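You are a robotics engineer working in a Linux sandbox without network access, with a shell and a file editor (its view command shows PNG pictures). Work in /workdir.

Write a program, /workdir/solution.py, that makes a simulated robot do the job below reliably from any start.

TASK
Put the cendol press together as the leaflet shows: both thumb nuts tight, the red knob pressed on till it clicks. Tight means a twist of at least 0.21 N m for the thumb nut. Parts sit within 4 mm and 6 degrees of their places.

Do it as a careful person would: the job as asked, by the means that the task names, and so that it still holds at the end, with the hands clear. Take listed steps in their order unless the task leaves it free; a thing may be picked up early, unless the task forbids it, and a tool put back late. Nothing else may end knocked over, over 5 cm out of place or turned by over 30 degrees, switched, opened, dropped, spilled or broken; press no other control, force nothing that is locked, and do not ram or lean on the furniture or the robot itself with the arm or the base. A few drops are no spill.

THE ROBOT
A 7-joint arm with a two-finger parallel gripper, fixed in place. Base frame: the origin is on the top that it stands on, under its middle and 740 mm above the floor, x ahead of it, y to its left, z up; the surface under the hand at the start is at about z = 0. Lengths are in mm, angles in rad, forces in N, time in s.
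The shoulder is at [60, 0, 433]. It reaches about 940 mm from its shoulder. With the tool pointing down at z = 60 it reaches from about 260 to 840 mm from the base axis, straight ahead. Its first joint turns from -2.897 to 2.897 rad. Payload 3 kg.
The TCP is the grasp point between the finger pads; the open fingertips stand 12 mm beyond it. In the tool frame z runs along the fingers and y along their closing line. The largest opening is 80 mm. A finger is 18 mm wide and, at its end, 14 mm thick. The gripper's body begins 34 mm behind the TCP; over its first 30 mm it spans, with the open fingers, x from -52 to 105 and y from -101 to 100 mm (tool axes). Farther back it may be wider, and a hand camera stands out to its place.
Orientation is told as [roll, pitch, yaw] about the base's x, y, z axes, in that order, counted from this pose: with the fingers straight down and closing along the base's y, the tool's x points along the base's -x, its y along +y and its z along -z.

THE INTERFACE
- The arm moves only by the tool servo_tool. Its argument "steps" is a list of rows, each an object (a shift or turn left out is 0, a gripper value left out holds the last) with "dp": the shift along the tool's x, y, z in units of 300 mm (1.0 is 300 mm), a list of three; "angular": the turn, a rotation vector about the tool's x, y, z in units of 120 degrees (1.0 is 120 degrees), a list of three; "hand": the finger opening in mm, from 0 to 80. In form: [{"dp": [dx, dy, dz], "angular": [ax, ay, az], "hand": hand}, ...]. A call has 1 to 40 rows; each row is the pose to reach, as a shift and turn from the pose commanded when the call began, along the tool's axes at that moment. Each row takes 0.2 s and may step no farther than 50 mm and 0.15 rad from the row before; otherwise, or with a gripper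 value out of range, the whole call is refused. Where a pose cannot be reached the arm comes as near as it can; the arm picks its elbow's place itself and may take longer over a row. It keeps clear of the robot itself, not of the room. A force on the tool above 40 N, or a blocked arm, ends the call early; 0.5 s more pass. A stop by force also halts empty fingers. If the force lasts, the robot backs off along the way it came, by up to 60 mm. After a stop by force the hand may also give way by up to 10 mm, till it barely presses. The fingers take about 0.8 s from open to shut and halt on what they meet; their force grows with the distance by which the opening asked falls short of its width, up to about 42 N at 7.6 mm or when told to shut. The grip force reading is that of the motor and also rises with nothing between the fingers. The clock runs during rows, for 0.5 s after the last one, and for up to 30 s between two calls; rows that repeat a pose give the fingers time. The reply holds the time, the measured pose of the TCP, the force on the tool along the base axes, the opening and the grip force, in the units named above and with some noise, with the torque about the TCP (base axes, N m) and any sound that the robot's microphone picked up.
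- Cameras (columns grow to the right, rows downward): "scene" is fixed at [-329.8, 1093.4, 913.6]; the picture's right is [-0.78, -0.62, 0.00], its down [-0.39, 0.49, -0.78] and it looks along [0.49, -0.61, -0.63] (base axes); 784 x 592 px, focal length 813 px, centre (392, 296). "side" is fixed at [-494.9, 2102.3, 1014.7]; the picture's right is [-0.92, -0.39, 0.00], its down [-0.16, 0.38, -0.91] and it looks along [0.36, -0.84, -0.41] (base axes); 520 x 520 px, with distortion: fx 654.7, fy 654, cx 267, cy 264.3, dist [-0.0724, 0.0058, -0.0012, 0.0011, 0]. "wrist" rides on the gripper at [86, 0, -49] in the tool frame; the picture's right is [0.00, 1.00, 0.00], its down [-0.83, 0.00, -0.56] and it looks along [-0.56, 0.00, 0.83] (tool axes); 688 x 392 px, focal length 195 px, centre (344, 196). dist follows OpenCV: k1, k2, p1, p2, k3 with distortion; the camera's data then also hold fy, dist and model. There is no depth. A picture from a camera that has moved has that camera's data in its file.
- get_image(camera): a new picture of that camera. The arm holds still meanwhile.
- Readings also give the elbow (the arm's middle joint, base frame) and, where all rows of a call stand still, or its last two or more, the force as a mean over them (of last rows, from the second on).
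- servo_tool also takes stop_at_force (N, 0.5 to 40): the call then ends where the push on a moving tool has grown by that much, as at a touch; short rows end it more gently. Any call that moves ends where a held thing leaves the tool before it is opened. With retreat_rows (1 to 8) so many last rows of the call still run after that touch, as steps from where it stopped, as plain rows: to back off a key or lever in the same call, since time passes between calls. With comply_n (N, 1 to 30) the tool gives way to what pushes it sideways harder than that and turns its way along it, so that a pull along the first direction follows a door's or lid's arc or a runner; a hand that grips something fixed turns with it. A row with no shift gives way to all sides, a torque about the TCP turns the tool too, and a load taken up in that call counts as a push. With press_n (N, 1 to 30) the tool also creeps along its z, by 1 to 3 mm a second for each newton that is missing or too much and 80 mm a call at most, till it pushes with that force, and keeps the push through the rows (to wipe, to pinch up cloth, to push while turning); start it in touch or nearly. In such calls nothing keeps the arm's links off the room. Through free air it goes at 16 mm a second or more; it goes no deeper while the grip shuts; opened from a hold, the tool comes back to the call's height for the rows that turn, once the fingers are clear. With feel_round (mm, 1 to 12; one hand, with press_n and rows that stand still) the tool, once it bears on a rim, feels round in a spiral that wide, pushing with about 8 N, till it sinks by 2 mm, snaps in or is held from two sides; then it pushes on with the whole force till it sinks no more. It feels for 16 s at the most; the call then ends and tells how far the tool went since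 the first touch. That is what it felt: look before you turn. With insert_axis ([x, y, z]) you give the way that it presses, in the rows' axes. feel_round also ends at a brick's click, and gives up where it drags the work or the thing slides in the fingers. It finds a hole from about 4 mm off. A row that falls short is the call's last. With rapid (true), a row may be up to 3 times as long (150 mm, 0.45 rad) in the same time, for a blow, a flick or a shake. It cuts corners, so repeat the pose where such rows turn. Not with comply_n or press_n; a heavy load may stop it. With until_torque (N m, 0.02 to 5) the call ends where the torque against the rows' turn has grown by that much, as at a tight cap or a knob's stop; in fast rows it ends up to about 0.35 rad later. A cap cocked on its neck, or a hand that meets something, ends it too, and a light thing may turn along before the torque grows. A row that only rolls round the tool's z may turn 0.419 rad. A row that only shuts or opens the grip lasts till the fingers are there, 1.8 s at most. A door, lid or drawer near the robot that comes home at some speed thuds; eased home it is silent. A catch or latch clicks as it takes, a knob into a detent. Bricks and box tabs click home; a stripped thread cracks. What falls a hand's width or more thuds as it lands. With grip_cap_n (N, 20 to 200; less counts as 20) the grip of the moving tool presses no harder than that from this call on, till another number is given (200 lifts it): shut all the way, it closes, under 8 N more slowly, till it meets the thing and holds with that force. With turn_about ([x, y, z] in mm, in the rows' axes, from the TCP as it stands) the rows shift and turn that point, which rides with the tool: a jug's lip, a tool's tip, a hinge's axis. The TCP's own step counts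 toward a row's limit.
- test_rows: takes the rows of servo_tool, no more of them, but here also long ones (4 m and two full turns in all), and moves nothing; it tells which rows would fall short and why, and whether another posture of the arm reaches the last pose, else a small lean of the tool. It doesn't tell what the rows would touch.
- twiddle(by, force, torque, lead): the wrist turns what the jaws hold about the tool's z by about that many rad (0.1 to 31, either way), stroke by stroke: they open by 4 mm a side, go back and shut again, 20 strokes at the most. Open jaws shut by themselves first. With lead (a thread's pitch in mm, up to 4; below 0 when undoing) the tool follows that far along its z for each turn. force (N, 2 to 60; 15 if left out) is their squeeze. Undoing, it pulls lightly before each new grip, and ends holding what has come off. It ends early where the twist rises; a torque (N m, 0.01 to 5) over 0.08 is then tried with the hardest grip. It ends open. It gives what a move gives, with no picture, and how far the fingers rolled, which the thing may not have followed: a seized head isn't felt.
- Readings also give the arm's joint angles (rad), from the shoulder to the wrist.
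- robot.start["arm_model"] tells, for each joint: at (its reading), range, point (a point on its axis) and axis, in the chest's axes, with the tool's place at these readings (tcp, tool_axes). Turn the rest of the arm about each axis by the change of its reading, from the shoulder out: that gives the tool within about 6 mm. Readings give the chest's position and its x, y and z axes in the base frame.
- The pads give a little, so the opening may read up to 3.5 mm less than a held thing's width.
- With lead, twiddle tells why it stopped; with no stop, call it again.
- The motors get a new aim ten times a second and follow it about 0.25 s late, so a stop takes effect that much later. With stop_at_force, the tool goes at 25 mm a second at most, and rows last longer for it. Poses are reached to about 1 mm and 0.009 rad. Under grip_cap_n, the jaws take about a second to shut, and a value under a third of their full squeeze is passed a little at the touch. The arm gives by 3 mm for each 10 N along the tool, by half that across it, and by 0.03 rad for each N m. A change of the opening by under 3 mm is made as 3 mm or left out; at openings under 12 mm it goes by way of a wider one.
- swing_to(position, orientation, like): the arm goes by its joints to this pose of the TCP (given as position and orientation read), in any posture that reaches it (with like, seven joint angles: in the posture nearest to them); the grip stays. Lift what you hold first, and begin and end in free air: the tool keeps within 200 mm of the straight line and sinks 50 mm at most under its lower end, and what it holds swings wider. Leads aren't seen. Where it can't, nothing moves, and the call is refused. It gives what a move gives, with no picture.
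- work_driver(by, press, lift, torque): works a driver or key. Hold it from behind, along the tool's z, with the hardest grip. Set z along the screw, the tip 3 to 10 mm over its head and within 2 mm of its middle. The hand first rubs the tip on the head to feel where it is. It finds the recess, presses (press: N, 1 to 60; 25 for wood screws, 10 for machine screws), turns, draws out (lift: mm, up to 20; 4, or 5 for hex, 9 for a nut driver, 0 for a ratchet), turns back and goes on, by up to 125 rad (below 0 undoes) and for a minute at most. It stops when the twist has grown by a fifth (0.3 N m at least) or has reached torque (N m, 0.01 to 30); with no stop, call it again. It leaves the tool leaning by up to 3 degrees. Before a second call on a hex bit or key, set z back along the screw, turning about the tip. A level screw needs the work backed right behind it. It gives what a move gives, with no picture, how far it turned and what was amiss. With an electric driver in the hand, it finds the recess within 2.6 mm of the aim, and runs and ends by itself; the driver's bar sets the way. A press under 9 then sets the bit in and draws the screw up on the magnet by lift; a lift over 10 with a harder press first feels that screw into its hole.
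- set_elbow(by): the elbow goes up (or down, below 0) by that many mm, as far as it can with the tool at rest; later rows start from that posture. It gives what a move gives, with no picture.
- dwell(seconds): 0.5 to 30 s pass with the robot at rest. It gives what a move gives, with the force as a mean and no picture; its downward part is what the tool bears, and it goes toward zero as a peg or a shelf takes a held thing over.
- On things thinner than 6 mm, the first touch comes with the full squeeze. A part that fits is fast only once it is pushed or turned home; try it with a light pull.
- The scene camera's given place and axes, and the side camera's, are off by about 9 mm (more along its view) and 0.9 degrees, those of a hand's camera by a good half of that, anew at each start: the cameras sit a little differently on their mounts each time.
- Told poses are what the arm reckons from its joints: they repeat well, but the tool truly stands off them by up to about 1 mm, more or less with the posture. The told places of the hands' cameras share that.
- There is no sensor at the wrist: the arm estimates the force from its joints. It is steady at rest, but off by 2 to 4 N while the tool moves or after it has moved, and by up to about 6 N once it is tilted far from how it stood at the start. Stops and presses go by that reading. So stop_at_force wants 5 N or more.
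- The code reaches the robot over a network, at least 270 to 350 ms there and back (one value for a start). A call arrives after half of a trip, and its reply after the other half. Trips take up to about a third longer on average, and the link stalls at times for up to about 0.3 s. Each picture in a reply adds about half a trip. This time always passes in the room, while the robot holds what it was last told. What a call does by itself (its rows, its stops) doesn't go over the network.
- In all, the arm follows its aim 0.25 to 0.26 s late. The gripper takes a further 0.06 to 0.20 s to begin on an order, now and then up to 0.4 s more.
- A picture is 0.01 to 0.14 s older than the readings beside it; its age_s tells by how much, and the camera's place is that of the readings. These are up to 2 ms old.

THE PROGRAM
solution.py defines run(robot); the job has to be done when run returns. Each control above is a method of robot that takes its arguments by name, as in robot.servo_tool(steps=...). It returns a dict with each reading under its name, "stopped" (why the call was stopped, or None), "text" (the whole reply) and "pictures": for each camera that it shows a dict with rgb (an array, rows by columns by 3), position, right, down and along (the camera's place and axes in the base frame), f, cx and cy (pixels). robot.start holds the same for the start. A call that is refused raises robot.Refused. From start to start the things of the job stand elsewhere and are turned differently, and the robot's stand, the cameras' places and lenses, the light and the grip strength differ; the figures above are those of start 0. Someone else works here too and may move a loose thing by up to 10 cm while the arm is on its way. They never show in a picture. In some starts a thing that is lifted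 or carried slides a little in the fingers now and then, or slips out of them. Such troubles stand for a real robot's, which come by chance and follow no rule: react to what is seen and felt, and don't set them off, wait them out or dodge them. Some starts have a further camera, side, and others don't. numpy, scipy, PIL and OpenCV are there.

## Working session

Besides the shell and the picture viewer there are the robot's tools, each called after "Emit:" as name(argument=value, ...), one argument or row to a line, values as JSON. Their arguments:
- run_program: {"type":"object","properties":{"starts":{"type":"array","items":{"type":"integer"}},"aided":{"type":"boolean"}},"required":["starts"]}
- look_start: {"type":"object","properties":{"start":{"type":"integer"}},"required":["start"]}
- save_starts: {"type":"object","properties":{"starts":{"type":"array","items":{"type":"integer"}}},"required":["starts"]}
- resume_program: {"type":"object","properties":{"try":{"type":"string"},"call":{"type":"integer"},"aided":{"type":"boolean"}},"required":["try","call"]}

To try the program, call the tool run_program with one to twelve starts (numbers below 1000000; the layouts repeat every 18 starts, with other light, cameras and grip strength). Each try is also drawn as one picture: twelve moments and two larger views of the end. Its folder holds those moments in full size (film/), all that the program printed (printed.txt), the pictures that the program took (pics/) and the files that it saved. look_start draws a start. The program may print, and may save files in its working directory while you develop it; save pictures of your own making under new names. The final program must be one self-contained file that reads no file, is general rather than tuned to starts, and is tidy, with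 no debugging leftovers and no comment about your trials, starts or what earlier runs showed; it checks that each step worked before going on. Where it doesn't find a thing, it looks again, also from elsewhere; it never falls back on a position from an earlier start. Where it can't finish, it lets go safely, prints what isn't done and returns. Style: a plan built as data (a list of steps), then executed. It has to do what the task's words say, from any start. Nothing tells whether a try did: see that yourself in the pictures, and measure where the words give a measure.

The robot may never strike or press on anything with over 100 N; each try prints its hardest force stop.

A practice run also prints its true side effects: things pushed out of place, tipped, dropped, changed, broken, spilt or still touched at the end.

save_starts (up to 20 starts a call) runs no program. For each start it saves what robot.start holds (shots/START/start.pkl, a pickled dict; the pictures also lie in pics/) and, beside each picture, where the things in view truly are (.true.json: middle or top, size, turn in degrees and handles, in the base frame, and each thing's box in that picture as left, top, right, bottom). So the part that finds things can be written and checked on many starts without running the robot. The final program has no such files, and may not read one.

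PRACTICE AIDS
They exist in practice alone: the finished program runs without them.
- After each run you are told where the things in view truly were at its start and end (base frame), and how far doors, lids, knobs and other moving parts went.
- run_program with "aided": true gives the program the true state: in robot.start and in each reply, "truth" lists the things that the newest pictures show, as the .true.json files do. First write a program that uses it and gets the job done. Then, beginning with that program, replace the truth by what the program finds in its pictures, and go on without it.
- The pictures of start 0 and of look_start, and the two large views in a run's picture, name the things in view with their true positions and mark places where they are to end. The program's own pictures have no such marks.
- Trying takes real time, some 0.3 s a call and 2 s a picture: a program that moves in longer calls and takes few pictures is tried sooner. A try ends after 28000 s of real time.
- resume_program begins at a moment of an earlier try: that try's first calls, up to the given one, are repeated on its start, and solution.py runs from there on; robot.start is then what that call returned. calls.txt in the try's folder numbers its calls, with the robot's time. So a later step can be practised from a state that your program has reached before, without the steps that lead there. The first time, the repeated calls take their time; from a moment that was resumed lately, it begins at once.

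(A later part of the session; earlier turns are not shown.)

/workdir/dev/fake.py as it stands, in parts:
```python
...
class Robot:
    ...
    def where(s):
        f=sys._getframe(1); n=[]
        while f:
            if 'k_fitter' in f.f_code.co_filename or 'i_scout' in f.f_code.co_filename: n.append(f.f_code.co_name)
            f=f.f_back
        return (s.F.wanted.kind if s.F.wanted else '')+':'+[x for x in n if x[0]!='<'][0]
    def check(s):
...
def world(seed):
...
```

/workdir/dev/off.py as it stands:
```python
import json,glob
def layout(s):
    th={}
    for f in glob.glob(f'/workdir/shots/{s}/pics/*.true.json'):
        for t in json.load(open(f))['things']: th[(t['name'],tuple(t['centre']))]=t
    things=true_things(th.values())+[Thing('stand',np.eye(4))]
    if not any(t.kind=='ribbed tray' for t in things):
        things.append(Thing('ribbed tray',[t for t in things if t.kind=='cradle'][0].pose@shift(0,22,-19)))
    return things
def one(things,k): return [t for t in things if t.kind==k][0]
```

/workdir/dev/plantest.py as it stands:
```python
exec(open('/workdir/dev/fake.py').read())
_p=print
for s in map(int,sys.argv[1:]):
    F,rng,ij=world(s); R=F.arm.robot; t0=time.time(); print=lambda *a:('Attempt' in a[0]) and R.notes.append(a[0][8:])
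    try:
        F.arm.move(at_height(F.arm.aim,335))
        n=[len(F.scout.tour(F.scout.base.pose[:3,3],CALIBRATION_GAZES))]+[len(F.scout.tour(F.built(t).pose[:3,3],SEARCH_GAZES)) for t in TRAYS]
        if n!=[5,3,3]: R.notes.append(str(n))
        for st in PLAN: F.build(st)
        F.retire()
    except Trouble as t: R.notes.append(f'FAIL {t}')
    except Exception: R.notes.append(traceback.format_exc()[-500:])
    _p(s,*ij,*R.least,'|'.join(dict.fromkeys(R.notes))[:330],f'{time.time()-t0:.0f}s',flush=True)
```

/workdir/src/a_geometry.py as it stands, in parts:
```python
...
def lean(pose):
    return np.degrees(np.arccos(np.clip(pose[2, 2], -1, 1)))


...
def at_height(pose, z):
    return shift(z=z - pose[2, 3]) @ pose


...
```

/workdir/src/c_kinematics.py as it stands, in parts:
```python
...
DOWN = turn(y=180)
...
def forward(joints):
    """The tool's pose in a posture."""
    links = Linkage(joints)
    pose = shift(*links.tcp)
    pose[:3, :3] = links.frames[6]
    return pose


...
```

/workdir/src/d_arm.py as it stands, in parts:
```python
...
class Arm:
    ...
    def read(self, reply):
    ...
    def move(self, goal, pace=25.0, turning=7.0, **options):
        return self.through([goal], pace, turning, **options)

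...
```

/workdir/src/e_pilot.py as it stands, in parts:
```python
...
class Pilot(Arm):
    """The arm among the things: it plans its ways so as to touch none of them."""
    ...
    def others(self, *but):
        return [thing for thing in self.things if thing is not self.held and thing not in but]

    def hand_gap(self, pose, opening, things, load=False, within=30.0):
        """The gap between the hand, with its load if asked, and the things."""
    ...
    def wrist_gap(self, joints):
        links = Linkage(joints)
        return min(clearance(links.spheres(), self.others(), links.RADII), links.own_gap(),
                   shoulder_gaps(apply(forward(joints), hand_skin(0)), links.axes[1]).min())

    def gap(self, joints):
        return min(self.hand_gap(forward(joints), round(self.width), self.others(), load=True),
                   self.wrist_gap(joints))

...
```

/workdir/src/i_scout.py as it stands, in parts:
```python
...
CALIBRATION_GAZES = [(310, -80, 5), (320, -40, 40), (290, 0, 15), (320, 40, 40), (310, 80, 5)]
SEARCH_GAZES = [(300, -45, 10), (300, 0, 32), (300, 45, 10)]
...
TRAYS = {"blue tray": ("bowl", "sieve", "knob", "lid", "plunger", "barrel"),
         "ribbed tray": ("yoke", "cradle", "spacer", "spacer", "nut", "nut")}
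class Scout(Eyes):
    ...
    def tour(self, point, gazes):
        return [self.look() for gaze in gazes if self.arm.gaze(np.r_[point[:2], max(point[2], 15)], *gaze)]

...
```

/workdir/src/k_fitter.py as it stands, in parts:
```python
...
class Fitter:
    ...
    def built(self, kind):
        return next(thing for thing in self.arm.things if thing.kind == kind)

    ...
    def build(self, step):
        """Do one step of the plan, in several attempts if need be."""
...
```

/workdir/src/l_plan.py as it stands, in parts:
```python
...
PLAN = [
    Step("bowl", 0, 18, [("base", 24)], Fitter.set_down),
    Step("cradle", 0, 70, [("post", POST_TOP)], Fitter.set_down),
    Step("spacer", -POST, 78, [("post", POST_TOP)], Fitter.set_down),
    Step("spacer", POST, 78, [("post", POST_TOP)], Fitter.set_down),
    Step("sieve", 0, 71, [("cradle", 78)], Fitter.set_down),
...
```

```bash
cd /workdir && sed -n 1,330p src/k_fitter.py
```

```text
# ------------------------------------------------------------------------------------- the work

ATTEMPTS = 5
TOUCH = 13          # N that end a descent
LIFT = 22           # N that end a withdrawal
PUSH = 30           # N that end a push
SNUG = 0.3          # N m that a nut has to withstand, with a margin over the 0.21 asked for
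FIRM = 0.7          # N m beyond which it is not turned
GENTLE, HARD = 25, 36   # N with which the fingers run a nut down, and pull it up
PITCH = 1.25
THREAD = 8.0        # mm that a nut goes down its thread


class Fitter:
    """Takes the parts and builds them into the press."""

    def __init__(self, robot):
        self.arm = Pilot(robot)
        self.scout = Scout(self.arm)
        self.way_out = []       # poses by which the hand leaves its work
        self.pinched = None     # the point of the held part at which the fingers shut
        self.taken = None       # the way by which the hand came to that part
        self.wanted = None      # the part that the present step is about
        self.cleared = set()    # parts that were moved out of its way

    def seat(self, step):
        return self.scout.base.pose @ shift(step.x, 0, step.z)

    def built(self, kind):
        return next(thing for thing in self.arm.things if thing.kind == kind)

    # Taking a part

    def ways_to_seat(self, step, hold):
        """Ways down to a step's seat for a hand that holds the part so."""
        handling = HANDLING[step.kind]
        top = max(thing.pose[2, 3] + height(thing.kind) for thing in self.arm.things
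                  if thing.seat is not None or thing is self.scout.base)
        for spin, level in product(spins(step.kind), {top, max(step.guides[0][1], POST_TOP)}):
            pose = self.seat(step) @ spin @ inverse(hold)
            askew = abs(pose[:3, 0] @ self.seat(step)[:3, 1])
            yield Way(3 * askew * (step.kind == "nut") + 2 * (level < top - 5),
                      [shift(z=level + 14 - step.z) @ pose, pose], handling.released, handling.width)

    def way_to_grip(self, part, step):
        """The best way to a grip that also suits the seat; in a tight spot, a shallower one."""
        arm, handling = self.arm, HANDLING[part.kind]
        for higher in handling.shallower:
            raised = [shift(z=higher) @ grip for grip in handling.grips]
            at_seat = [arm.choose(self.ways_to_seat(step, inverse(grip)), part) for grip in raised]
            usable = [(rank / 3 + way.cost, grip)
                      for rank, (grip, way) in enumerate(zip(raised, at_seat)) if way]
            for opening, aside in product(map(handling.spread, (WIDE, NARROW)), (0, 45)):
                way = arm.choose(sum((ways_down(cost, part.pose @ spin @ grip, opening, handling.width, aside)
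                                      for cost, grip in usable for spin in spins(part.kind)), []), part)
                if way:
                    return way
        return None

    def approach(self, part, way):
        """Follow a way down to a part; gives the views on it, or none if something had moved."""
        arm, scout, views = self.arm, self.scout, []
        poses = [inverse(part.pose) @ pose for pose in way.poses]
        arm.tried.append(way.poses[-1])
        arm.travel(way.joints)
        arm.set_fingers(way.opening)
        for pose in poses[:2]:
            arm.go(part.pose @ pose)
            views.append(scout.look())
            if not scout.review(views[-1:], part):
                return []
        part.pose = slid(part.pose, scout.pinpoint(part, views))
        self.way_out = [part.pose @ pose for pose in poses[-2::-1]]
        arm.go(part.pose @ poses[-2], 5, stop_at_force=10)
        arm.go(part.pose @ poses[-1], 3, stop_at_force=9)
        return views + [scout.look()]

    def withdraw(self):
        """Rise straight off the work, then leave by the way that the hand came, as far as it is free."""
        arm = self.arm
        poses = [pose for pose in self.way_out if pose[2, 3] > arm.aim[2, 3]]
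        for pose in [at_height(arm.aim, first[2, 3]) for first in poses[:1]] + poses[1:]:
            if arm.gap(arm.joints) > 12 and not arm.can_pass([pose]):
                break
            arm.go(pose, 8, stop_at_force=LIFT)
        self.way_out = []

    def draw_out(self, part):
        """Hook the fingers over a bar that lies on the ribs too near the stand, and slide it toward
        free room; false if that cannot be done."""
        arm, tray = self.arm, self.built("ribbed tray").pose
        bar = inverse(tray) @ part.pose
        bar = bar @ turn(z=180 * (abs(heading(bar)) > 90))
        both = [ways_down(abs(x) / 10, tray @ bar @ shift(x, -15, 24.5) @ tool(90, tilt), 60, 60, 40)
                for x, tilt in product((0, -15, 15), (60, 65))]
        one_end = [ways_down(12, tray @ bar @ shift(x, -28, 23) @ tool(90 + yaw, 50), 0, 0, 40)
                   for x, yaw in product((-70, 70), (0, -20, 20, -40, 40))]
        way = lean(bar) < 1 and bar[2, 3] > 15 and bar[1, 3] < -25 and arm.choose(sum(both + one_end, []))
        if way and self.approach(part, way):
            arm.move(shift(z=-4.5) @ arm.aim, 1, stop_at_force=7)
            end = shift(np.clip(bar[0, 3], -10, 10), -4, bar[2, 3]) if way.opening else shift(y=50) @ bar
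            steeper = shift(0, -14, 12) @ turn(x=14) @ shift(0, 14, -12)
            arm.move(tray @ end @ steeper @ inverse(tray @ bar) @ arm.aim, 4, 2, stop_at_force=12)
            self.way_out = [shift(z=80) @ arm.aim]
            self.withdraw()
            part.pose = tray @ end
            self.scout.recover(part)
        return bool(way)

    def shut_on(self, part, way, views):
        arm = self.arm
        seen = self.scout.pinpoint(part, views)
        arm.settle(slid(part.pose, seen) @ inverse(part.pose) @ arm.aim, [(0, 0, 0)], 1)
        arm.set_fingers(HANDLING[part.kind].gripping)
        arm.held, arm.hold = part, top_toward(part.kind, inverse(arm.pose) @ seen, -UP)
        self.taken = way
        self.check_hold(self.scout.look(), HANDLING[part.kind].play)

    def rearrange(self, part):
        """Take a part by any grip and stand it in the open, as upright as may be; false if none has room."""
        spread = HANDLING[part.kind].spread
        poses = [(cost, part.pose @ spin @ grip, width)
                 for cost, grip, width in pinches(part.kind) for spin in spins(part.kind)]
        for spare in (WIDE, NARROW):
            way = self.arm.choose([way for cost, pose, width in poses
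                                   if lean(pose @ DOWN) < 65 and abs(pose[2, 1]) < 0.45
                                   for way in ways_down(cost, pose, spread(spare, width), width)], part)
            if way:
                if views := self.approach(part, way):
                    self.shut_on(part, way, views)
                    self.withdraw()
                    self.set_aside()
                    self.scout.recover(part)
                return True
        return False

    def make_room(self, part):
        """Get a part to where the hand can grip it, or else its neighbour out of the way."""
        if part.kind == "yoke" and self.draw_out(part):
            return
        if self.rearrange(part):
            return
        for other in sorted(filter(is_loose_part, self.arm.others(part, *self.cleared)),
                            key=lambda other: length(other.middle - part.middle)):
            if length(other.middle - part.middle) < 60 + height(other.kind) and self.rearrange(other):
                return self.cleared.add(other)
        raise Trouble(f"the hand has no room at the {part.kind}")

    def grip(self, part, step):
        for _ in range(8):
            way = lean(part.pose) < 1 and self.way_to_grip(part, step)
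            if not way:
                self.make_room(part)
            elif views := self.approach(part, way):
                return self.shut_on(part, way, views)
        raise Trouble(f"the hand did not get to the {part.kind}")

    def holding(self):
        return bool(self.arm.held) and abs(self.arm.width - self.taken.shut) < 3.5

    def check_hold(self, view, settling=None):
        if not self.holding():
            raise Trouble(f"the fingers do not hold the {self.arm.held.kind}")
        shows = self.scout.gauge(view, settling)
        pinched = inverse(self.arm.hold)[:3, 3]
        if settling:
            self.pinched = pinched
        elif not shows or length(pinched - self.pinched) > 7:
            raise Trouble(f"the {self.arm.held.kind} has slid too far in the fingers")

    # Bringing it to its seat

    def side_views(self, above, kind):
        """Views of the press from either side of a pose over it."""
        arm, views = self.arm, []
        ahead = unit((apply(above, CAMERA) - above[:3, 3]) * (1, 1, 0))
        for side in (-45, 45):
            offset = side * np.cross(UP, ahead) - HANDLING[kind].step_back * ahead + 10 * UP
            for aside in (shift(*(share * offset)) @ above for share in (1, 0.5)):
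                if arm.can_pass([aside, above]):
                    arm.go(aside)
                    break
            views.append(self.scout.look())
        return views

    def carry(self, step):
        """Bring the held part over its seat; gives views of the press from there."""
        arm, scout = self.arm, self.scout
        for _ in range(3):
            way = arm.choose(self.ways_to_seat(step, arm.hold), margin=0.1)
            if not way:
                break
            arm.tried.append(way.poses[-1])
            arm.travel(way.joints)
            views = self.side_views(way.poses[0], step.kind)
            self.check_hold(views[-1])
            if scout.base in scout.unmoved or scout.track(scout.base, views):
                scout.put(scout.base, upright(scout.pinpoint(scout.base, views), 0))
                arm.go(way.poses[0])
                if abs(arm.joints - way.joints).max() > 0.15:
                    arm.travel(way.joints)
                self.way_out = way.poses[:1]
                return views
            scout.review(views, scout.base)
        raise Trouble(f"the {step.kind} could not be brought over its place")

    def target(self, step, guide, level, views):
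        """Where the held part has to be to pass onto its guide, as the views show it."""
        scout, base = self.scout, self.scout.base

        def centre(thing, *but):
            return apply(scout.pinpoint(thing, views, *but), (level - thing.pose[2, 3]) * UP)
        yaw = heading(self.arm.aim @ self.arm.hold)
        if guide == "post" or step.kind in LONG:
            tips = [centre(Thing("post", base.pose @ shift(step.x + x)), base)
                    for x in holes(step.kind)[:, 0]]
            if step.kind in LONG:
                yaw += wrap(np.degrees(np.arctan2(*(tips[1] - tips[0])[1::-1])) - yaw, 180)
        middle = np.mean(tips, 0) if guide == "post" else centre(self.built(guide))
        return shift(*middle[:2], level) @ turn(z=yaw)

    def foot(self):
        """The height of the held part's underside, at its higher end."""
        return apply(self.arm.pose @ self.arm.hold, holes(self.arm.held.kind))[:, 2].max()

    def lower(self, level, pace):
        """Lower the held part to a level, or until it bears on something."""
        arm = self.arm
        drop = (arm.aim @ arm.hold)[2, 3] - level
        return arm.move(shift(z=-drop) @ arm.aim, pace, stop_at_force=TOUCH)

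    def hover(self, pose):
        arm = self.arm
        goal = shift(z=4) @ pose @ inverse(arm.hold)
        arm.go(goal, 4, stop_at_force=TOUCH)
        arm.settle(goal, apply(arm.hold, holes(arm.held.kind)))

    def thread(self, step, guide, level, views):
        """Pass the held part onto or into its guide, whose top is at a level."""
        arm, scout = self.arm, self.scout
        self.hover(self.target(step, guide, level, views))
        for offset in [(0, 0, 0)] * 2 + list(ring(1.0, 0, 6)):
            close = scout.look()
            self.check_hold(close)
            self.hover(shift(*offset) @ self.target(step, guide, level, views + [close]))
            self.lower(level - 5.5, 1)
            self.check_hold(scout.look())
            NOTE("gate", step.kind, guide, offset, round(self.foot() - level, 1), arm.force)  # DEV
            if self.foot() < level - 2.7:
                return
            arm.go(shift(z=level + 4 - self.foot()) @ arm.pose, 4)
        raise Trouble(f"the {step.kind} does not pass the {guide}")

    # Finishing it there

    def let_go(self, spare=12):
        arm = self.arm
        arm.held.pose = arm.pose @ arm.hold
        arm.move(at_height(arm.aim, arm.pose[2, 3]))
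        arm.set_fingers(HANDLING[arm.held.kind].spread(spare, self.taken.shut))
        arm.held = None

    def wriggle(self):
        """Work the held part past an edge on which it has caught."""
        arm = self.arm
        start = at_height(arm.aim, arm.pose[2, 3]) @ arm.hold
        poses = [start @ nudge((1.2 * np.sin(i / 1.4), 1.2 * np.cos(i / 1.4), -i / 15, 0, 0, 0.7 * np.sin(i / 2.2)))
                 for i in range(38)] + [start @ shift(z=-2.6)]
        arm.follow([pose @ inverse(arm.hold) for pose in poses], stop_at_force=LIFT)

    def set_down(self, step):
        for _ in range(5):
            if self.foot() < step.z + 10 or self.lower(step.z + 6, 2):
                break
            self.wriggle()
        self.lower(step.z - 1.5, 0.6)
        NOTE("down", step.kind, round(self.foot() - step.z, 1), self.arm.force)  # DEV
        if (self.arm.pose @ self.arm.hold)[2, 3] > step.z + 3:
            raise Trouble(f"the {step.kind} sticks above its seat")
        self.let_go()

    def let_slide(self, step):
        """Let a part slide the last way down its guides by itself: in the fingers it would cant."""
        part = self.arm.held
        self.lower(self.foot() - 3, 1)
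        self.let_go()
        part.pose = upright(part.pose, step.z)

    def sweep(self, nut, sense):
        """How far the open hand can roll one way round a nut, in degrees."""
        arm, low = self.arm, nut.pose @ HANDLING["nut"].grips[0]
        for angle in range(0, sense * 90, sense * 5):
            joints = servoed(arm.joints[None], [arm.pose, low @ turn(z=angle + sense * 12)])[0][0]
            if (not JOINT_RANGE[6, 0] < joints[6] < JOINT_RANGE[6, 1] or Linkage(joints).own_gap() < 4
                    or arm.room([low @ turn(z=angle + sense * 5)], arm.width, nut) < 4):
                break
        return angle

    def stroke(self, nut, span, torque, squeeze):
        """Grip the nut and turn it on; true if it withstood the torque."""
        arm, handling = self.arm, HANDLING["nut"]

        def centre():
            across = unit(arm.pose[:3, 1] * (1, 1, 0))
            nut.pose = shift(*(0.5 * across * (across @ (arm.pose - nut.pose)[:3, 3]))) @ nut.pose
        start, end = (handling.grips[0] @ turn(z=angle) for angle in span)
        arm.go(nut.pose @ start, turning=14)
        arm.set_fingers(0, grip_cap_n=squeeze)
        if abs(arm.width - handling.width) > 3.5:
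            raise Trouble("the fingers do not find the nut")
        centre()
        arm.move(nut.pose @ end, until_torque=torque)
        withstood = "torque" in (arm.reply["stopped"] or "")
        centre()
        arm.set_fingers(handling.released)
        return withstood

    def screw_tight(self, step):
        """Turn the nut down its thread, then pull it up until it has passed three tests in a row.
        The pads slip before the thread takes harm."""
        arm, nut = self.arm, self.arm.held
        self.let_go()
        left, passed = min(nut.pose[2, 3] - step.z + 1, THREAD), 0
        nut.pose = shift(*nut.pose[:2, 3], step.z) @ turn(z=heading(arm.aim @ DOWN))
        span = [self.sweep(nut, sense) for sense in (-1, 1)]
        if span[1] - span[0] < 30:
            raise Trouble("the hand has no room to turn the nut")
        while passed < 3:
            if left < -THREAD:
                raise Trouble("the nut does not come tight")
```

```bash
cd /workdir && sed -n 331,520p src/k_fitter.py; cat dev/final.sh dev/mk.sh dev/two.sh; head -30 dev/vis.py
```

```text
            nut.pose = at_height(nut.pose, step.z + max(left, 0))
            self.stroke(nut, span, FIRM, GENTLE if left > 0 else HARD)
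            passed = passed + 1 if left <= 0 and self.stroke(nut, span, SNUG, HARD) else 0
            left -= PITCH * (span[1] - span[0]) / 360
        print(f"The nut withstands {SNUG} N m.")

    def push(self, depth):
        """Push straight down, a millimetre at a time; true once something has clicked."""
        arm, rest = self.arm, self.arm.force[2]
        for _ in range(int(depth)):
            if "snap" in arm.heard or arm.force[2] - rest > PUSH:
                break
            arm.follow([shift(z=-1) @ arm.aim] * 3)
        return "snap" in arm.heard

    def press_home(self, step):
        """Press the knob on; should it slide up in the grip, press it with the shut fingers."""
        arm, knob = self.arm, self.arm.held
        clicked = self.push(self.foot() - step.z + 9)
        self.let_go()
        if not clicked:
            tips = apply(arm.aim, hand_skin(0))
            tip = tips[tips[:, 2] < tips[:, 2].min() + 1].mean(0)
            over = shift(*knob.pose[:2, 3], step.z + height("knob") + 7) @ shift(*-tip) @ arm.aim
            arm.through([at_height(arm.aim, over[2, 3]), over], 8)
            arm.set_fingers(0)
            clicked = self.push(20)
        knob.pose = at_height(knob.pose, step.z)
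        if not clicked:
            raise Trouble("the knob did not click")
        print("The knob has clicked.")

    def accept(self, part, step, pose):
        """Count a part as built in, if it is seen to sit in its place."""
        off = inverse(self.seat(step)) @ pose
        if length(off[:3, 3]) > 4 or lean(off) > 6:
            raise Trouble(f"the {part.kind} does not sit in its place")
        part.seat = shift(step.x, 0, step.z) @ turn(z=heading(off))
        part.pose = self.scout.base.pose @ part.seat

    def inspect(self, part, step):
        """Lift the hand off a part, and see how it sits."""
        arm, scout = self.arm, self.scout
        self.withdraw()
        views = self.side_views(arm.aim, part.kind)
        scout.put(scout.base, upright(scout.pinpoint(scout.base, views), 0))
        fit = Fit(part.kind, part.pose, views, arm.others(part), (2, 2, 2, 1, 1, 1)).refine()
        NOTE("inspect", part.kind, fit.count, round(fit.quality, 2), (inverse(self.seat(step)) @ fit.pose)[:3, 3], round(lean(fit.pose), 1), "err", ERR(part.kind, fit.pose))  # DEV
        if fit.quality < GONE:
            raise Trouble(f"the {part.kind} does not show in its place")
        self.accept(part, step, fit.pose)

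    def threaded(self, step):
        """Whether the held part has passed its last guide."""
        pose = self.arm.pose @ self.arm.hold
        return apart(pose, self.seat(step)) < 4 and lean(pose) < 15 and self.foot() < step.guides[-1][1] - 2

    def fit(self, part, step):
        arm = self.arm
        self.grip(part, step)
        if self.threaded(step):
            self.way_out = [shift(z=step.guides[0][1] + 14 - self.foot()) @ arm.aim]
        else:
            self.withdraw()
            self.check_hold(self.scout.look())
            views = self.carry(step)
            for guide, level in step.guides:
                self.thread(step, guide, level, views)
        step.finish(self, step)
        self.inspect(part, step)

    # When something goes wrong

    def open_spots(self, part):
        """Free places between the trays and the leaflet, each with a cost for its nearness to other things."""
        arm, desk = self.arm, self.built("leaflet").pose
        (x0, y0), (x1, y1) = sorted(tuple((inverse(desk) @ self.built(tray).pose)[:2, 3]) for tray in TRAYS)
        if part.kind in LONG:
            yield from ((0, self.built("ribbed tray").pose @ shift(0, y, 19)) for y in (-8, -22))
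        for x, y in product(np.arange(x0 - 70, x1 + 75, 35), np.arange(max(y0, y1) - 70, -20, 35)):
            spot = self.scout.resting(part.kind, desk @ shift(x, y))
            room = min(thing.distance(apply(spot, skin(part.kind)), 110).min()
                       for thing in arm.others() if thing.kind not in TRAYS)
            if room > 15 and spot[2, 3] < 5 and all(
                    apart(spot, thing.pose) > 150 for thing in (self.scout.base, self.wanted) if thing is not part):
                yield 100 / room + apart(spot, part.pose) / 400, spot

    def set_aside(self):
        """Put the held part down on a free spot, as upright as the hand can."""
        arm, part, width = self.arm, self.arm.held, self.taken.shut
        opening = HANDLING[part.kind].spread(WIDE, width)
        part.pose = arm.pose @ arm.hold
        best = sorted(stances(part.kind, arm.hold, opening), key=lambda stance: stance[0])[:5:2]
        for _ in range(3):
            ways = []
            for (cost, spot), (more, stance), spin in product(
                    self.open_spots(part), best, spins(part.kind)[::1 if part.kind in LONG else 3]):
                pose = spot @ spin @ stance
                averted = max(pose[:3, 2] @ unit(pose[:3, 3] * (1, 1, 0)), 0)
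                if clearance(apply(shift(z=9) @ pose, skin(part.kind)), arm.others()) > 8:
                    ways += ways_down(cost + more + 4 * averted, pose @ inverse(arm.hold), opening, width)
            way = arm.choose(ways)
            if not way:
                break
            arm.tried.append(way.poses[-1])
            arm.travel(way.joints)
            part.pose = way.poses[-1] @ arm.hold
            if self.scout.review([self.scout.look()], part):
                self.way_out = way.poses[-2::-1]
                if arm.through(way.poses[1:], 4, stop_at_force=TOUCH):
                    spare = min(arm.room(way.poses[-1:], opening) - 1, TIP_OVER + 2)
                    arm.move(shift(z=-spare) @ arm.aim, 1, stop_at_force=7)
                self.let_go(WIDE)
                return self.withdraw()
        raise Trouble(f"there is no place to put the {part.kind} down")

    def get_clear(self):
        """Take the hand out of the work, and put down what it holds."""
        arm = self.arm
        if self.holding():
            try:
                self.withdraw()
                return self.set_aside()
            except Trouble:
                if self.holding():
                    self.way_out = self.way_out or [arm.aim]
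                    self.lower(0, 4)
        if arm.held:
            self.let_go()
        self.withdraw()

    def on_guides(self, part, step):
        """Look for a part on its way down to its seat; true if it is there."""
        scout, seat = self.scout, self.seat(step)
        poses = [shift(z=rise) @ seat @ turn(x=1) for rise in np.arange(0, step.guides[0][1] - step.z + 5, 10)]
        views = scout.tour(shift(z=height(part.kind))[:3, 3] + seat[:3, 3], CLOSE_GAZES)
        fit = views and scout.likeliest(part, poses, views)
        if not fit or fit.score() < FAIR:
            return False
        part.pose = top_toward(part.kind, fit.pose, UP)
        if apart(part.pose, seat) < 4 and lean(part.pose) < 8:
            part.pose = upright(part.pose, part.pose[2, 3])
        return True

    def resume(self, part, step):
        """Go on after a mishap, from wherever the part now is."""
        self.get_clear()
        seat = self.seat(step)
        if not (apart(part.pose, seat) < 30 and self.on_guides(part, step)):
            self.scout.recover(part)
        if (step.finish in (Fitter.set_down, Fitter.let_slide) and lean(part.pose) < 1
                and length((part.pose - seat)[:3, 3]) < 3):
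            return self.accept(part, step, part.pose)
        self.fit(part, step)

    def build(self, step):
        """Do one step of the plan, in several attempts if need be."""
        arm = self.arm
        arm.tried, arm.heard, self.scout.unmoved, self.cleared = [], "", set(), set()
        spare = [thing for thing in arm.things if thing.kind == step.kind and thing.seat is None]
        self.wanted = part = min(spare, key=lambda thing: apart(thing.pose, self.seat(step)))
        for attempt in range(ATTEMPTS):
            try:
                return self.resume(part, step) if attempt else self.fit(part, step)
            except (Trouble, arm.robot.Refused) as trouble:
                print(f"Attempt {attempt + 1} at the {step.kind}: {trouble}.")
        raise Trouble(f"the {step.kind} could not be fitted")

    def retire(self):
        """End with the hand empty and well clear of everything."""
        arm = self.arm
        try:
            self.get_clear()
            arm.go(forward(arm.aloft(arm.joints)))
            higher = leaned_out(shift(z=80) @ arm.aim)
            if arm.can_pass([higher]):
                arm.go(higher)
        except (Trouble, arm.robot.Refused) as trouble:
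            print(f"The hand may not be clear: {trouble}.")


#!/bin/bash
cd /workdir; cat src/[a-z]_*.py | grep -v '# DEV$' > solution.py; python3 -m py_compile solution.py && wc -l solution.py; grep -n 'NOTE\|ERR(\|DEV' solution.py
#!/bin/bash
cd /workdir; cat src/[a-z]_*.py dev/spy.py dev/tail.py > solution.py; python3 -m py_compile solution.py && wc -l solution.py
#!/bin/bash
# two.sh script args... : splits args over two processes
export OMP_NUM_THREADS=1 OPENBLAS_NUM_THREADS=1
s=$1; shift; n=$(( ($#+1)/2 )); a=("$@")
python3 $s "${a[@]:0:n}" > /tmp/1 2>&1 & python3 $s "${a[@]:n}" > /tmp/2 2>&1; wait; cat /tmp/1 /tmp/2
exec(open('/workdir/dev/env.py').read())
from PIL import Image,ImageDraw
class FakeArm:
    held=None; hold=None; width=80
    others=Pilot.others
def loadpic(f):
    p=pickle.load(open(f,'rb'))
    if p['rgb'].ndim<3: p['rgb']=cv2.imdecode(p['rgb'],1)
    return p
def rundir(s): return sorted(glob.glob(f'/workdir/runs/02[123]_start{s}'))[-1]
def reading_pose(r):
    class R: start=r
    return Arm(R).pose
def alltruth(pics):
    th={}
    for p in pics:
        for t in p['truth']: th[(t['name'],round(t['centre'][0]/25+.3),round(t['centre'][1]/25+.3)) if t['name'] in('spacer','thumb nut') else t['name']]=t
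    out=[]
    for t in true_things(th.values()):
        if not any(o.kind==t.kind and apart(o.pose,t.pose)<5 for o in out): out.append(t)
    return out
def overlay(view,items,scale=3,crop=None,miss=True):
    """items: (Outline,pose)"""
    im=Image.fromarray(np.clip(view.rgb*1.25,0,255).astype('u1')).resize((688*scale,392*scale),Image.BICUBIC); d=ImageDraw.Draw(im); P=[]
    for o,pose in items:
        if not len(o.points): continue
        px,n=o.project(pose); P.append(px)
        for p in (px+.5)*scale: d.rectangle([p[0]-1,p[1]-1,p[0]+1,p[1]+1],fill=(255,0,255))
    if crop and P:
        P=np.vstack(P); c=(P.min(0)+P.max(0))/2; im=im.crop(tuple(int(v*scale) for v in (c[0]-crop[0]/2,c[1]-crop[1]/2,c[0]+crop[0]/2,c[1]+crop[1]/2)))
```

```bash
cd /workdir && cat dev/env.py; sed -i 's/\[:330\]/[-420:]/' dev/plantest.py; timeout 550 python3 dev/plantest.py 0
```

```text
import glob,sys,pickle,json,time
for f in sorted(glob.glob('/workdir/src/[a-z]_*.py'))+['/workdir/dev/spy.py','/workdir/dev/tail.py','/workdir/dev/off.py']: exec(compile(open(f).read(),f,'exec'))
0 15 11 99  ^^^^^^^^^^^^^^^^^^^^^^^^^^^^^^^^^^^^^^^^^^^^
         "angular": (rotation_vector(step) / np.radians(120)).tolist()}
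         ^^^^^^^^^^^^^^^^^^^^^^^^^^^^^^^^^^^^^^^^^^^^^^^^^^^^^^^^^^^^^^
        for step in steps], **options))
        ^^^^^^^^^^^^^^^^^^^^^^^^^^^^^^
  File "<string>", line 33, in servo_tool
  File "<string>", line 23, in check
  File "<string>", line 20, in where
IndexError: list index out of range
 0s
```

```bash
cd /workdir && sed -i "s/\[x for x in n if x\[0\]!='<'\]\[0\]/([x for x in n if x[0]!='<']+['-'])[0]/" dev/fake.py; timeout 570 dev/two.sh dev/plantest.py 0 1
```

```text
0 15 11 1.0 sieve:let_go hook|rearr knob 113s
1 8 9 1.0 sieve:lower hook 52s
```

```bash
cd /workdir && dev/two.sh dev/plantest.py $(seq 2 41) > /tmp/plan.out 2>&1; cat /tmp/plan.out
```

```text
Still running in the background as job /tmp/bash_jobs.1000/4ce7d9c41d58 (pid 6479).
```

```bash
cat /tmp/plan.out | cut -c1-260
```

```text
2 15 4 1.0 sieve:let_go hook 55s
3 14 1 1.0 sieve:let_go hook 55s
4 13 16 2.5 spacer:let_go hook 56s
5 12 14 1.0 sieve:let_go hook 54s
6 8 9 1.0 sieve:lower hook 53s
7 17 11 1.0 sieve:lower hook 53s
8 12 5 1.0 sieve:let_go hook 57s
9 7 15 1.0 sieve:let_go  53s
10 13 17 1.2 yoke:draw_out hook 60s
11 2 2 1.0 sieve:lower  52s
12 11 4 1.0 sieve:let_go hook 53s
13 16 15 1.0 sieve:lower  51s
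14 2 14 1.0 sieve:let_go hook 49s
15 16 12 1.0 sieve:let_go hook 55s
16 9 10 1.0 sieve:let_go hook 49s
17 13 15 1.0 sieve:lower  45s
18 16 7 1.2 yoke:draw_out hook 52s
19 10 7 1.0 sieve:let_go hook 53s
20 16 5 1.0 sieve:let_go hook 58s
21 5 14 1.0 sieve:lower hook 59s
22 13 6 1.0 sieve:lower  50s
23 0 12 1.0 sieve:let_go hook 56s
24 6 5 1.0 sieve:let_go hook 54s
25 9 2 1.0 sieve:lower  53s
26 15 8 1.0 sieve:let_go hook 54s
27 0 12 1.0 sieve:let_go hook 53s
28 11 15 1.0 sieve:lower  52s
29 16 0 1.0 sieve:let_go hook 58s
30 1 4 1.0 sieve:let_go hook 55s
31 9 16 1.0 sieve:let_go hook 64s
32 15 2 1.0 sieve:lower  55s
33 15 7 0.8 yoke:draw_out hook 59s
34 1 0 1.0 sieve:let_go hook 51s
35 1 6 1.0 sieve:lower  54s
36 6 3 1.0 sieve:lower hook 51s
37 2 12 1.0 sieve:let_go hook 48s
38 4 8 2.3 cradle:approach hook 53s
39 17 9 1.0 sieve:lower hook 53s
40 10 13 1.0 sieve:let_go hook 51s
41 11 17 -9.0 cradle:let_go 1 at the cradle: the arm has no clear way.|hook 60s
```

```bash
cd /workdir && cat > /tmp/t.py <<'E'
exec(open('/workdir/dev/fake.py').read())
np.set_printoptions(precision=2,suppress=True,linewidth=150)
F,rng,ij=world(41); arm=F.arm
F.arm.move(at_height(F.arm.aim,335))
n=[len(F.scout.tour(F.scout.base.pose[:3,3],CALIBRATION_GAZES))]+[len(F.scout.tour(F.built(t).pose[:3,3],SEARCH_GAZES)) for t in TRAYS]
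F.build(PLAN[0])
orig=Pilot.clear_route
def cr(s,goal):
    try: return orig(s,goal)
    except Trouble:
        print(arm.robot.where(),'from',s.joints,forward(s.joints)[:3,3],s.gap(s.joints),s.wrist_gap(s.joints),'to',goal,forward(goal)[:3,3],s.gap(goal))
        for t in s.others():
            g=s.hand_gap(s.pose,round(s.width),[t],True)
            if g<25: print(t.kind,g)
        print('wayout',[p[:3,3] for p in F.taken.poses], [lean(p@DOWN) for p in F.taken.poses], F.taken.joints)
        raise
Pilot.clear_route=cr
print([ (t.kind,t.pose[:3,3]) for t in arm.things if t.kind in('cradle','base')])
F.build(PLAN[1])
E
python3 /tmp/t.py
```

```text
[('base', array([403.83,  -9.93,   0.  ])), ('cradle', array([ 192.52, -178.37,   19.  ]))]
cradle:carry from [-1.66  0.67  0.33  2.7  -2.34  0.28 -0.87] [ 192.52 -178.37   41.  ] 13.570075313567969 30.0 to [ 0.   -0.16 -0.03  2.9  -0.01  0.4   0.26] [403.63  -9.95 229.  ] 30.0
stand 13.570075313567969
spacer 17.6811037843537
spacer 16.651033239045944
ribbed tray 15.000712678279093
wayout [array([ 192.52, -178.37,  190.  ]), array([ 192.52, -178.37,   91.  ]), array([ 192.52, -178.37,   41.  ]), array([ 192.52, -178.37,   26.  ])] [np.float64(30.00011971442561), np.float64(21.000119714428834), np.float64(0.00012147311897850307), np.float64(0.00012147311897850307)] [-1.95 -0.17  1.1   2.92  0.22  0.84 -2.93]
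Attempt 1 at the cradle: the arm has no clear way.
cradle:set_aside from [-1.66  0.67  0.33  2.7  -2.34  0.28 -0.87] [ 192.52 -178.37   41.  ] 13.570075313567969 30.0 to [-0.85  0.21 -0.14  2.65 -0.18  0.12 -2.67] [ 315.48 -373.88  190.  ] 30.0
stand 13.570075313567969
spacer 17.6811037843537
spacer 16.651033239045944
ribbed tray 15.000712678279093
wayout [array([ 192.52, -178.37,  190.  ]), array([ 192.52, -178.37,   91.  ]), array([ 192.52, -178.37,   41.  ]), array([ 192.52, -178.37,   26.  ])] [np.float64(30.00011971442561), np.float64(21.000119714428834), np.float64(0.00012147311897850307), np.float64(0.00012147311897850307)] [-1.95 -0.17  1.1   2.92  0.22  0.84 -2.93]
```

```bash
cd /workdir && cat src/f_looks.py src/g_view.py
```

```text
# ------------------------------------------------------------------------ what the things look like
# An edge is a set of rows: a point, the edge's direction, and for the flank of a cylinder how far
# the outline lies beside that point.

def rim(radius, z, x=0.0):
    points = ring(radius, z, max(14, int(1.8 * radius)))
    return np.c_[points + (x, 0, 0), unit(np.cross(UP, points)), np.zeros(len(points))]


def flank(radius, low, high, x=0.0):
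    return np.array([[x, 0, z, 0, 0, 1, side * radius] for side in (-1, 1)
                     for z in np.linspace(low, high, int((high - low) / 5) + 3)])


def oblong(x, y, z, corner, step=5):
    rows = [[t, side * y, z, 1, 0, 0, 0] for side in (-1, 1)
            for t in np.linspace(corner - x, x - corner, int(2 * x / step))]
    rows += [[side * x, t, z, 0, 1, 0, 0] for side in (-1, 1)
             for t in np.linspace(corner - y, y - corner, max(10, int(2 * y / step)))]
    return np.array(rows, float)


def on_sheet(rows, right, up):
    """Points or edges drawn on the leaflet's sloping sheet."""
    slope = turn(x=63)
    points = apply(shift(y=-97) @ slope @ shift(right, up), rows[:, :3])
    return points if rows.shape[1] == 3 else np.c_[points, apply(slope, rows[:, 3:6]), rows[:, 6]]


def spots(xs, ys, z):
    return np.array([(a * x, b * y, z) for x, y, a, b in product(xs, ys, (-1, 1), (-1, 1))], float)


EDGE_LISTS = {
    "base": [oblong(99.8, 59.8, 17.7, 6), rim(37.9, 23)] + [
        edge for x in (-POST, POST)
        for edge in (rim(9.9, 70, x), flank(9.8, 25, 66, x), flank(3.8, 80, 174, x))],
    "post": [flank(3.9, 120, 150), flank(3.9, 154, 164), flank(3.9, 166, 176), rim(3.9, POST_TOP)],
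    "bowl": [rim(52.2, 40.7)],
    "cradle": [oblong(92, 29.1, 8, 8), rim(22.6, 7.5), rim(4.5, 7.6, -POST), rim(4.5, 7.6, POST)],
    "spacer": [rim(9.9, 74), rim(4.3, 74), flank(9.8, 4, 70), rim(9.9, 0)],
    "sieve": [rim(29.2, 21), rim(25, 20), flank(29, 9, 19), rim(28.8, 7), rim(21.5, 0)],
    "barrel": [rim(21, 60), rim(24.1, 60), flank(24.2, 6, 56), rim(24.1, 0.6)],
    "plunger": [rim(20.5, 14.4), rim(20.5, 0), flank(3.9, 18, 136), flank(2.5, 140, 146)],
    "lid": [rim(26.8, 16), rim(4.3, 16), rim(4.3, 0), rim(26.9, 6.3), rim(20, 0), flank(26.8, 8, 14)],
    "yoke": [oblong(92, 14.1, 12, 6), oblong(92, 13.9, 0, 6)] + [
        rim(4.5, 11.6, x) for x in (-POST, 0, POST)],
    "nut": [rim(14.6, 16), rim(4, 16), flank(14.8, 7, 14), rim(14.8, 5.3), rim(8, 0), rim(4, 0)],
    "knob": [rim(19.9, 25.6), rim(19.8, 13.7), flank(19.8, 15, 24), rim(14, 31), rim(10.5, 0),
             flank(10.5, 1, 9), rim(2.6, 0)],
    "ribbed tray": [oblong(120, 130, 14, 20, 10)],
    "blue tray": [oblong(128.2, 128.2, 14, 20, 10)],
    "leaflet": [on_sheet(oblong(210, 148.5, 0, 5, 14), 0, 153.5),
                on_sheet(oblong(45.5, 28, 0, 3), 151.5, 50)],
}
EDGES = {kind: np.vstack(edges) for kind, edges in EDGE_LISTS.items()}

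# Ranges of hue, saturation and brightness, with the table taken as grey of brightness 1.
COLOURS = {
    "green": ((125, 155), (0.15, 0.6), (0.4, 1.05)),
    "blue": ((200, 228), (0.16, 0.5), (0.45, 1.2)),
    "red": ((-10, 9), (0.42, 1), (0.4, 2)),
    "brass": ((33, 56), (0.48, 1), (0.35, 2.5)),
    "wood": ((19, 28), (0.45, 0.75), (0.35, 1.3)),
    "beige": ((25, 42), (0.19, 0.36), (0.45, 1.25)),
    "cream": ((22, 46), (0.11, 0.26), (0.9, 2)),
    "white": ((-60, 50), (0.03, 0.13), (1.05, 2.5)),
    "steel": ((-80, 40), (0.025, 0.1), (0.6, 2)),
    "black": ((-90, 270), (0, 0.36), (0, 0.45)),
    "dark": ((-90, 270), (0, 1), (0, 0.38)),
}

# Each thing's colour, with points that show it and points round the thing that do not.
PATCHES = {
    "base": ("green", spots((15, 50, 90), (20, 50), 18), oblong(112, 72, 18, 20, 40)[:, :3]),
    "bowl": ("cream", np.r_[ring(46, 39, 14), ring(22, 30, 6)], ring(60, 41, 14)),
    "cradle": ("steel", spots((30, 58, 85), (8, 22), 8),
               np.r_[oblong(101, 38, 8, 12, 40)[:, :3], ring(8, 6, 8)]),
    "spacer": ("black", np.r_[ring(6, 72, 6), ring(5, 40, 4), ring(6, 4, 6)], ring(16, 74, 14)),
    "sieve": ("brass", np.r_[ring(25, 19, 12), ring(12, 15, 4)], ring(36, 21, 12)),
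    "barrel": ("dark", np.r_[ring(16, 60, 10), ring(6, 60, 3)], ring(24, 60, 14)),
    "plunger": ("white", ring(15, 14, 10), ring(28, 14, 10)),
    "lid": ("green", np.r_[ring(22, 15, 10), ring(11, 15, 5)], ring(34, 16, 12)),
    "yoke": ("wood", spots((12, 38, 62, 86), (8,), 11), oblong(101, 24, 12, 10, 40)[:, :3]),
    "nut": ("brass", ring(9.5, 15, 8), ring(21, 16, 10)),
    "knob": ("red", np.r_[ring(15, 24, 8), ring(5, 28, 3)], ring(27, 25, 10)),
    "ribbed tray": ("beige", np.r_[spots((30, 70, 108), (119,), 6), spots((108,), (25, 75), 6),
                                   spots((20, 55), (35,), 4) + (0, 65, 0)],
                    np.r_[oblong(132, 142, 12, 20, 60)[:, :3],
                          spots((35, 60, 80), (15,), 27) - (0, 22, 0),
                          spots((15, 45, 80), (5,), 31) - (0, 95, 0)]),
    "blue tray": ("blue", spots((40, 116), (40, 116), 6), oblong(141, 141, 12, 20, 60)[:, :3]),
    "leaflet": ("white", on_sheet(np.r_[spots((8, 94, 108, 196), (30, 60), 0),
                                        spots((20, 90, 200), (3,), 0) - (0, 140, 0)], 0, 153),
                on_sheet(np.r_[oblong(222, 160, 0, 20, 40)[:, :3],
                               spots((12, 36), (8, 20), 0) + (151, -103, 0)], 0, 153)),
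}
# The same for tall parts that lie on their sides, along y.
LYING_PATCHES = {
    "spacer": ("black", spots((4,), (6, 18, 30), 10), oblong(19, 48, 10, 12, 12)[:, :3]),
    "barrel": ("steel", spots((6, 17), (7, 21), 24), oblong(38, 48, 24, 15, 12)[:, :3]),
    "plunger": ("steel", np.r_[spots((1,), (8, 24, 40, 56), 17), spots((6, 15), (3,), 22) + (0, 67, 0)],
                spots((13,), (8, 24, 40), 17)),
}


class View:
    """One picture of the hand camera."""

    def __init__(self, picture, eyes):
        self.eyes, arm = eyes, eyes.arm
        self.tool = told_pose(picture) @ inverse(eyes.told_mount)
        self.opening = round(arm.width)
        self.focal = picture["f"]
        self.centre = np.array([picture["cx"], picture["cy"]]) - 0.5
        self.rgb = cv2.GaussianBlur(picture["rgb"].astype(np.float32), (0, 0), 0.6)
        self.load = [Thing(arm.held.kind, self.tool @ arm.hold)] if arm.held else []
        self.tints = {}
        self.mask()

    def camera(self):
        return self.tool @ self.eyes.mount

    def pixels(self, points):
        """Where points, given in the camera's axes, show in the picture."""
        return points[..., :2] / np.maximum(points[..., 2:], 1e-3) * self.focal + self.centre

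    def mask(self):
        """Mark where the picture is free of the hand, also of its load, and also of the stand."""
        def without(mask, solids, pose):
            for solid in solids:
                points = apply(inverse(self.camera()) @ pose, solid.skin(20))
                points = points[points[:, 2] > 25]
                if len(points) > 2:
                    cv2.fillConvexPoly(mask, cv2.convexHull(self.pixels(points).astype(int)), 0)
            return cv2.erode(mask, np.ones((5, 5), np.uint8))
        frame = np.pad(np.ones(np.subtract(self.rgb.shape[:2], 6), np.uint8), 3)
        self.free = without(frame, hand_solids(self.opening), self.tool)
        self.open = self.free
        for load in self.load:
            self.open = without(self.open.copy(), SOLIDS[load.kind], load.pose)
        self.table = without(self.open.copy(), SOLIDS["stand"], np.eye(4))

    def riding(self):
        """The view as it bears on what the hand holds: tied to the hand's reading, with nothing hidden by that thing."""
        view = copy(self)
        view.tool, view.load = self.eyes.arm.pose, []
        return view

    def at(self, image, pixels):
        rows, columns = image.shape[:2]
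        return image[np.clip(pixels[..., 1] + 0.5, 0, rows - 1).astype(int),
                     np.clip(pixels[..., 0] + 0.5, 0, columns - 1).astype(int)]

    def tint(self, colour, points):
        """How well the picture has a colour at points of the room, and which of them it shows."""
        if colour not in self.tints:
            hsv = cv2.cvtColor(cv2.blur(self.rgb, (3, 3)) / self.eyes.grey, cv2.COLOR_RGB2HSV)
            hsv[..., 0] = wrap(hsv[..., 0] - 90) + 90
            low, high = np.array(COLOURS[colour], np.float32).T
            soft = np.array([6, 0.3 * low[1] + 0.005, 0.12], np.float32)
            self.tints[colour] = np.clip(1 + np.minimum(hsv - low, high - hsv) / soft, 0, 1).prod(-1)
        pixels = self.pixels(apply(inverse(self.camera()), points))
        shown = self.at(self.table if colour in ("black", "dark") else self.open, pixels)
        return self.at(self.tints[colour], pixels) * shown, shown

    def steps(self, pixels, normals, reach):
        """How sharply the colour changes across edges, each half pixel from -reach to reach."""
        offsets = np.arange(-reach - 0.5, reach + 0.6, 0.5)
        spots = (pixels[:, None] + normals[:, None] * offsets[:, None]).astype(np.float32)
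        along = (normals[:, None, ::-1] * (1, -1)).astype(np.float32)
        strips = [cv2.remap(self.rgb, spots + side * along, None, cv2.INTER_CUBIC,
                            borderMode=cv2.BORDER_REPLICATE) for side in (-1, 0, 1)]
        colour = sum(strips) / 3
        change = length(colour[:, 2:] - colour[:, :-2]) - 0.4 * length(strips[2] - strips[0])[:, 1:-1]
        return offsets[1:-1], np.maximum(change, 0) / (colour.mean((1, 2))[:, None] + 20)


def told_pose(picture):
    pose = shift(*picture["position"])
    axes = np.c_[picture["right"], picture["down"], picture["along"]]
    pose[:3, :3] = Rotation.from_matrix(axes).as_matrix()
    return pose


def hidden(points, eye, things, margin):
    """Which of the points lie behind one of the things."""
    ways = np.r_[1:14:1, 14:22:2, 22:260:5]
    span = length(eye - points)[:, None]
    rays = points[:, None] + unit(eye - points)[:, None] * np.minimum(ways, span)[..., None]
    behind = np.zeros(len(points), bool)
    for thing in things:
        if thing.kind not in UNREAL:
            behind |= thing.distance(rays, 2.0).min(1) < margin
    return behind


class Outline:
    """The edge points of a thing that one view shows."""

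    def __init__(self, kind, pose, view, blockers):
        self.view = view
        points, ways, beside = np.split(EDGES[kind], (3, 6), axis=1)
        eye = view.camera()[:3, 3]
        toward = (apply(inverse(pose), eye) - points) * (1, 1, 0)
        near = np.minimum(abs(beside) / length(toward)[:, None], 1)
        points = (points + abs(beside) * near * unit(toward)
                  + beside * np.sqrt(1 - near ** 2) * np.cross(UP, unit(toward)))
        placed = apply(pose, points)
        seen = apply(inverse(view.camera()), placed)
        shown = ((near[:, 0] < 0.8) & (seen[:, 2] > 20) & (view.at(view.free, view.pixels(seen)) > 0)
                 & (length(np.cross(unit(placed - eye), ways @ pose[:3, :3].T)) > 0.2)
                 & (placed[:, 2] > 2))
        shown[shown] = ~hidden(placed[shown], eye, [Thing(kind, pose)], -0.3)
        shown[shown] = ~hidden(placed[shown], eye, blockers + view.load, 1.2)
        self.points, self.ways, self.index = points[shown], ways[shown], np.flatnonzero(shown)

    def project(self, pose):
        local = inverse(self.view.camera()) @ pose
        seen = apply(local, self.points)
        pixels = self.view.pixels(seen)
        ways = unit(self.view.pixels(seen + 0.1 * self.ways @ local[:3, :3].T) - pixels)
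        normals = ways[:, ::-1] * (1, -1)
        slope = np.c_[normals, -(normals * seen[:, :2]).sum(1) / seen[:, 2]]
        slope *= self.view.focal / seen[:, 2:]
        own = slope @ local[:3, :3]
        self.by_thing = np.c_[own, np.radians(np.cross(self.points, own))]
        self.by_camera = -np.c_[slope, np.radians(np.cross(seen, slope))]
        return pixels, normals

    def misses(self, pose, reach):
        """How far from each point the picture has an edge, in pixels, and how distinct that is."""
        offsets, steps = self.view.steps(*self.project(pose), reach + 0.5)
        before, step, after = steps[:, :-2], steps[:, 1:-1], steps[:, 2:]
        peaks = np.where((step >= before) & (step > after), step, 0)
        best = (np.sqrt(peaks) * np.exp(-0.7 * (offsets[1:-1] / reach) ** 2)).argmax(1)
        before, step, after, peak = (values[np.arange(len(best)), best]
                                     for values in (before, step, after, peaks))
        between = 0.25 * (after - before) / np.maximum(2 * step - before - after, 1e-6)
        return (offsets[1:-1][best] + np.clip(between, -0.25, 0.25),
                np.clip((peak - 0.025) / 0.09, 0, 1))

    def votes(self, pose, moves):
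        """How much edge the points would lie on after each of several small moves."""
        pixels, normals = self.project(pose)
        moved = moves @ self.by_thing.T
        reach = min(np.ceil(abs(moved).max()) + 1, 60)
        steps = self.view.steps(pixels, normals, reach)[1]
        strength = steps / (steps + 0.15)
        columns = np.round(2 * (np.clip(moved, -reach, reach) + reach)).astype(int)
        return strength[np.arange(len(pixels)), columns].sum(1)
```

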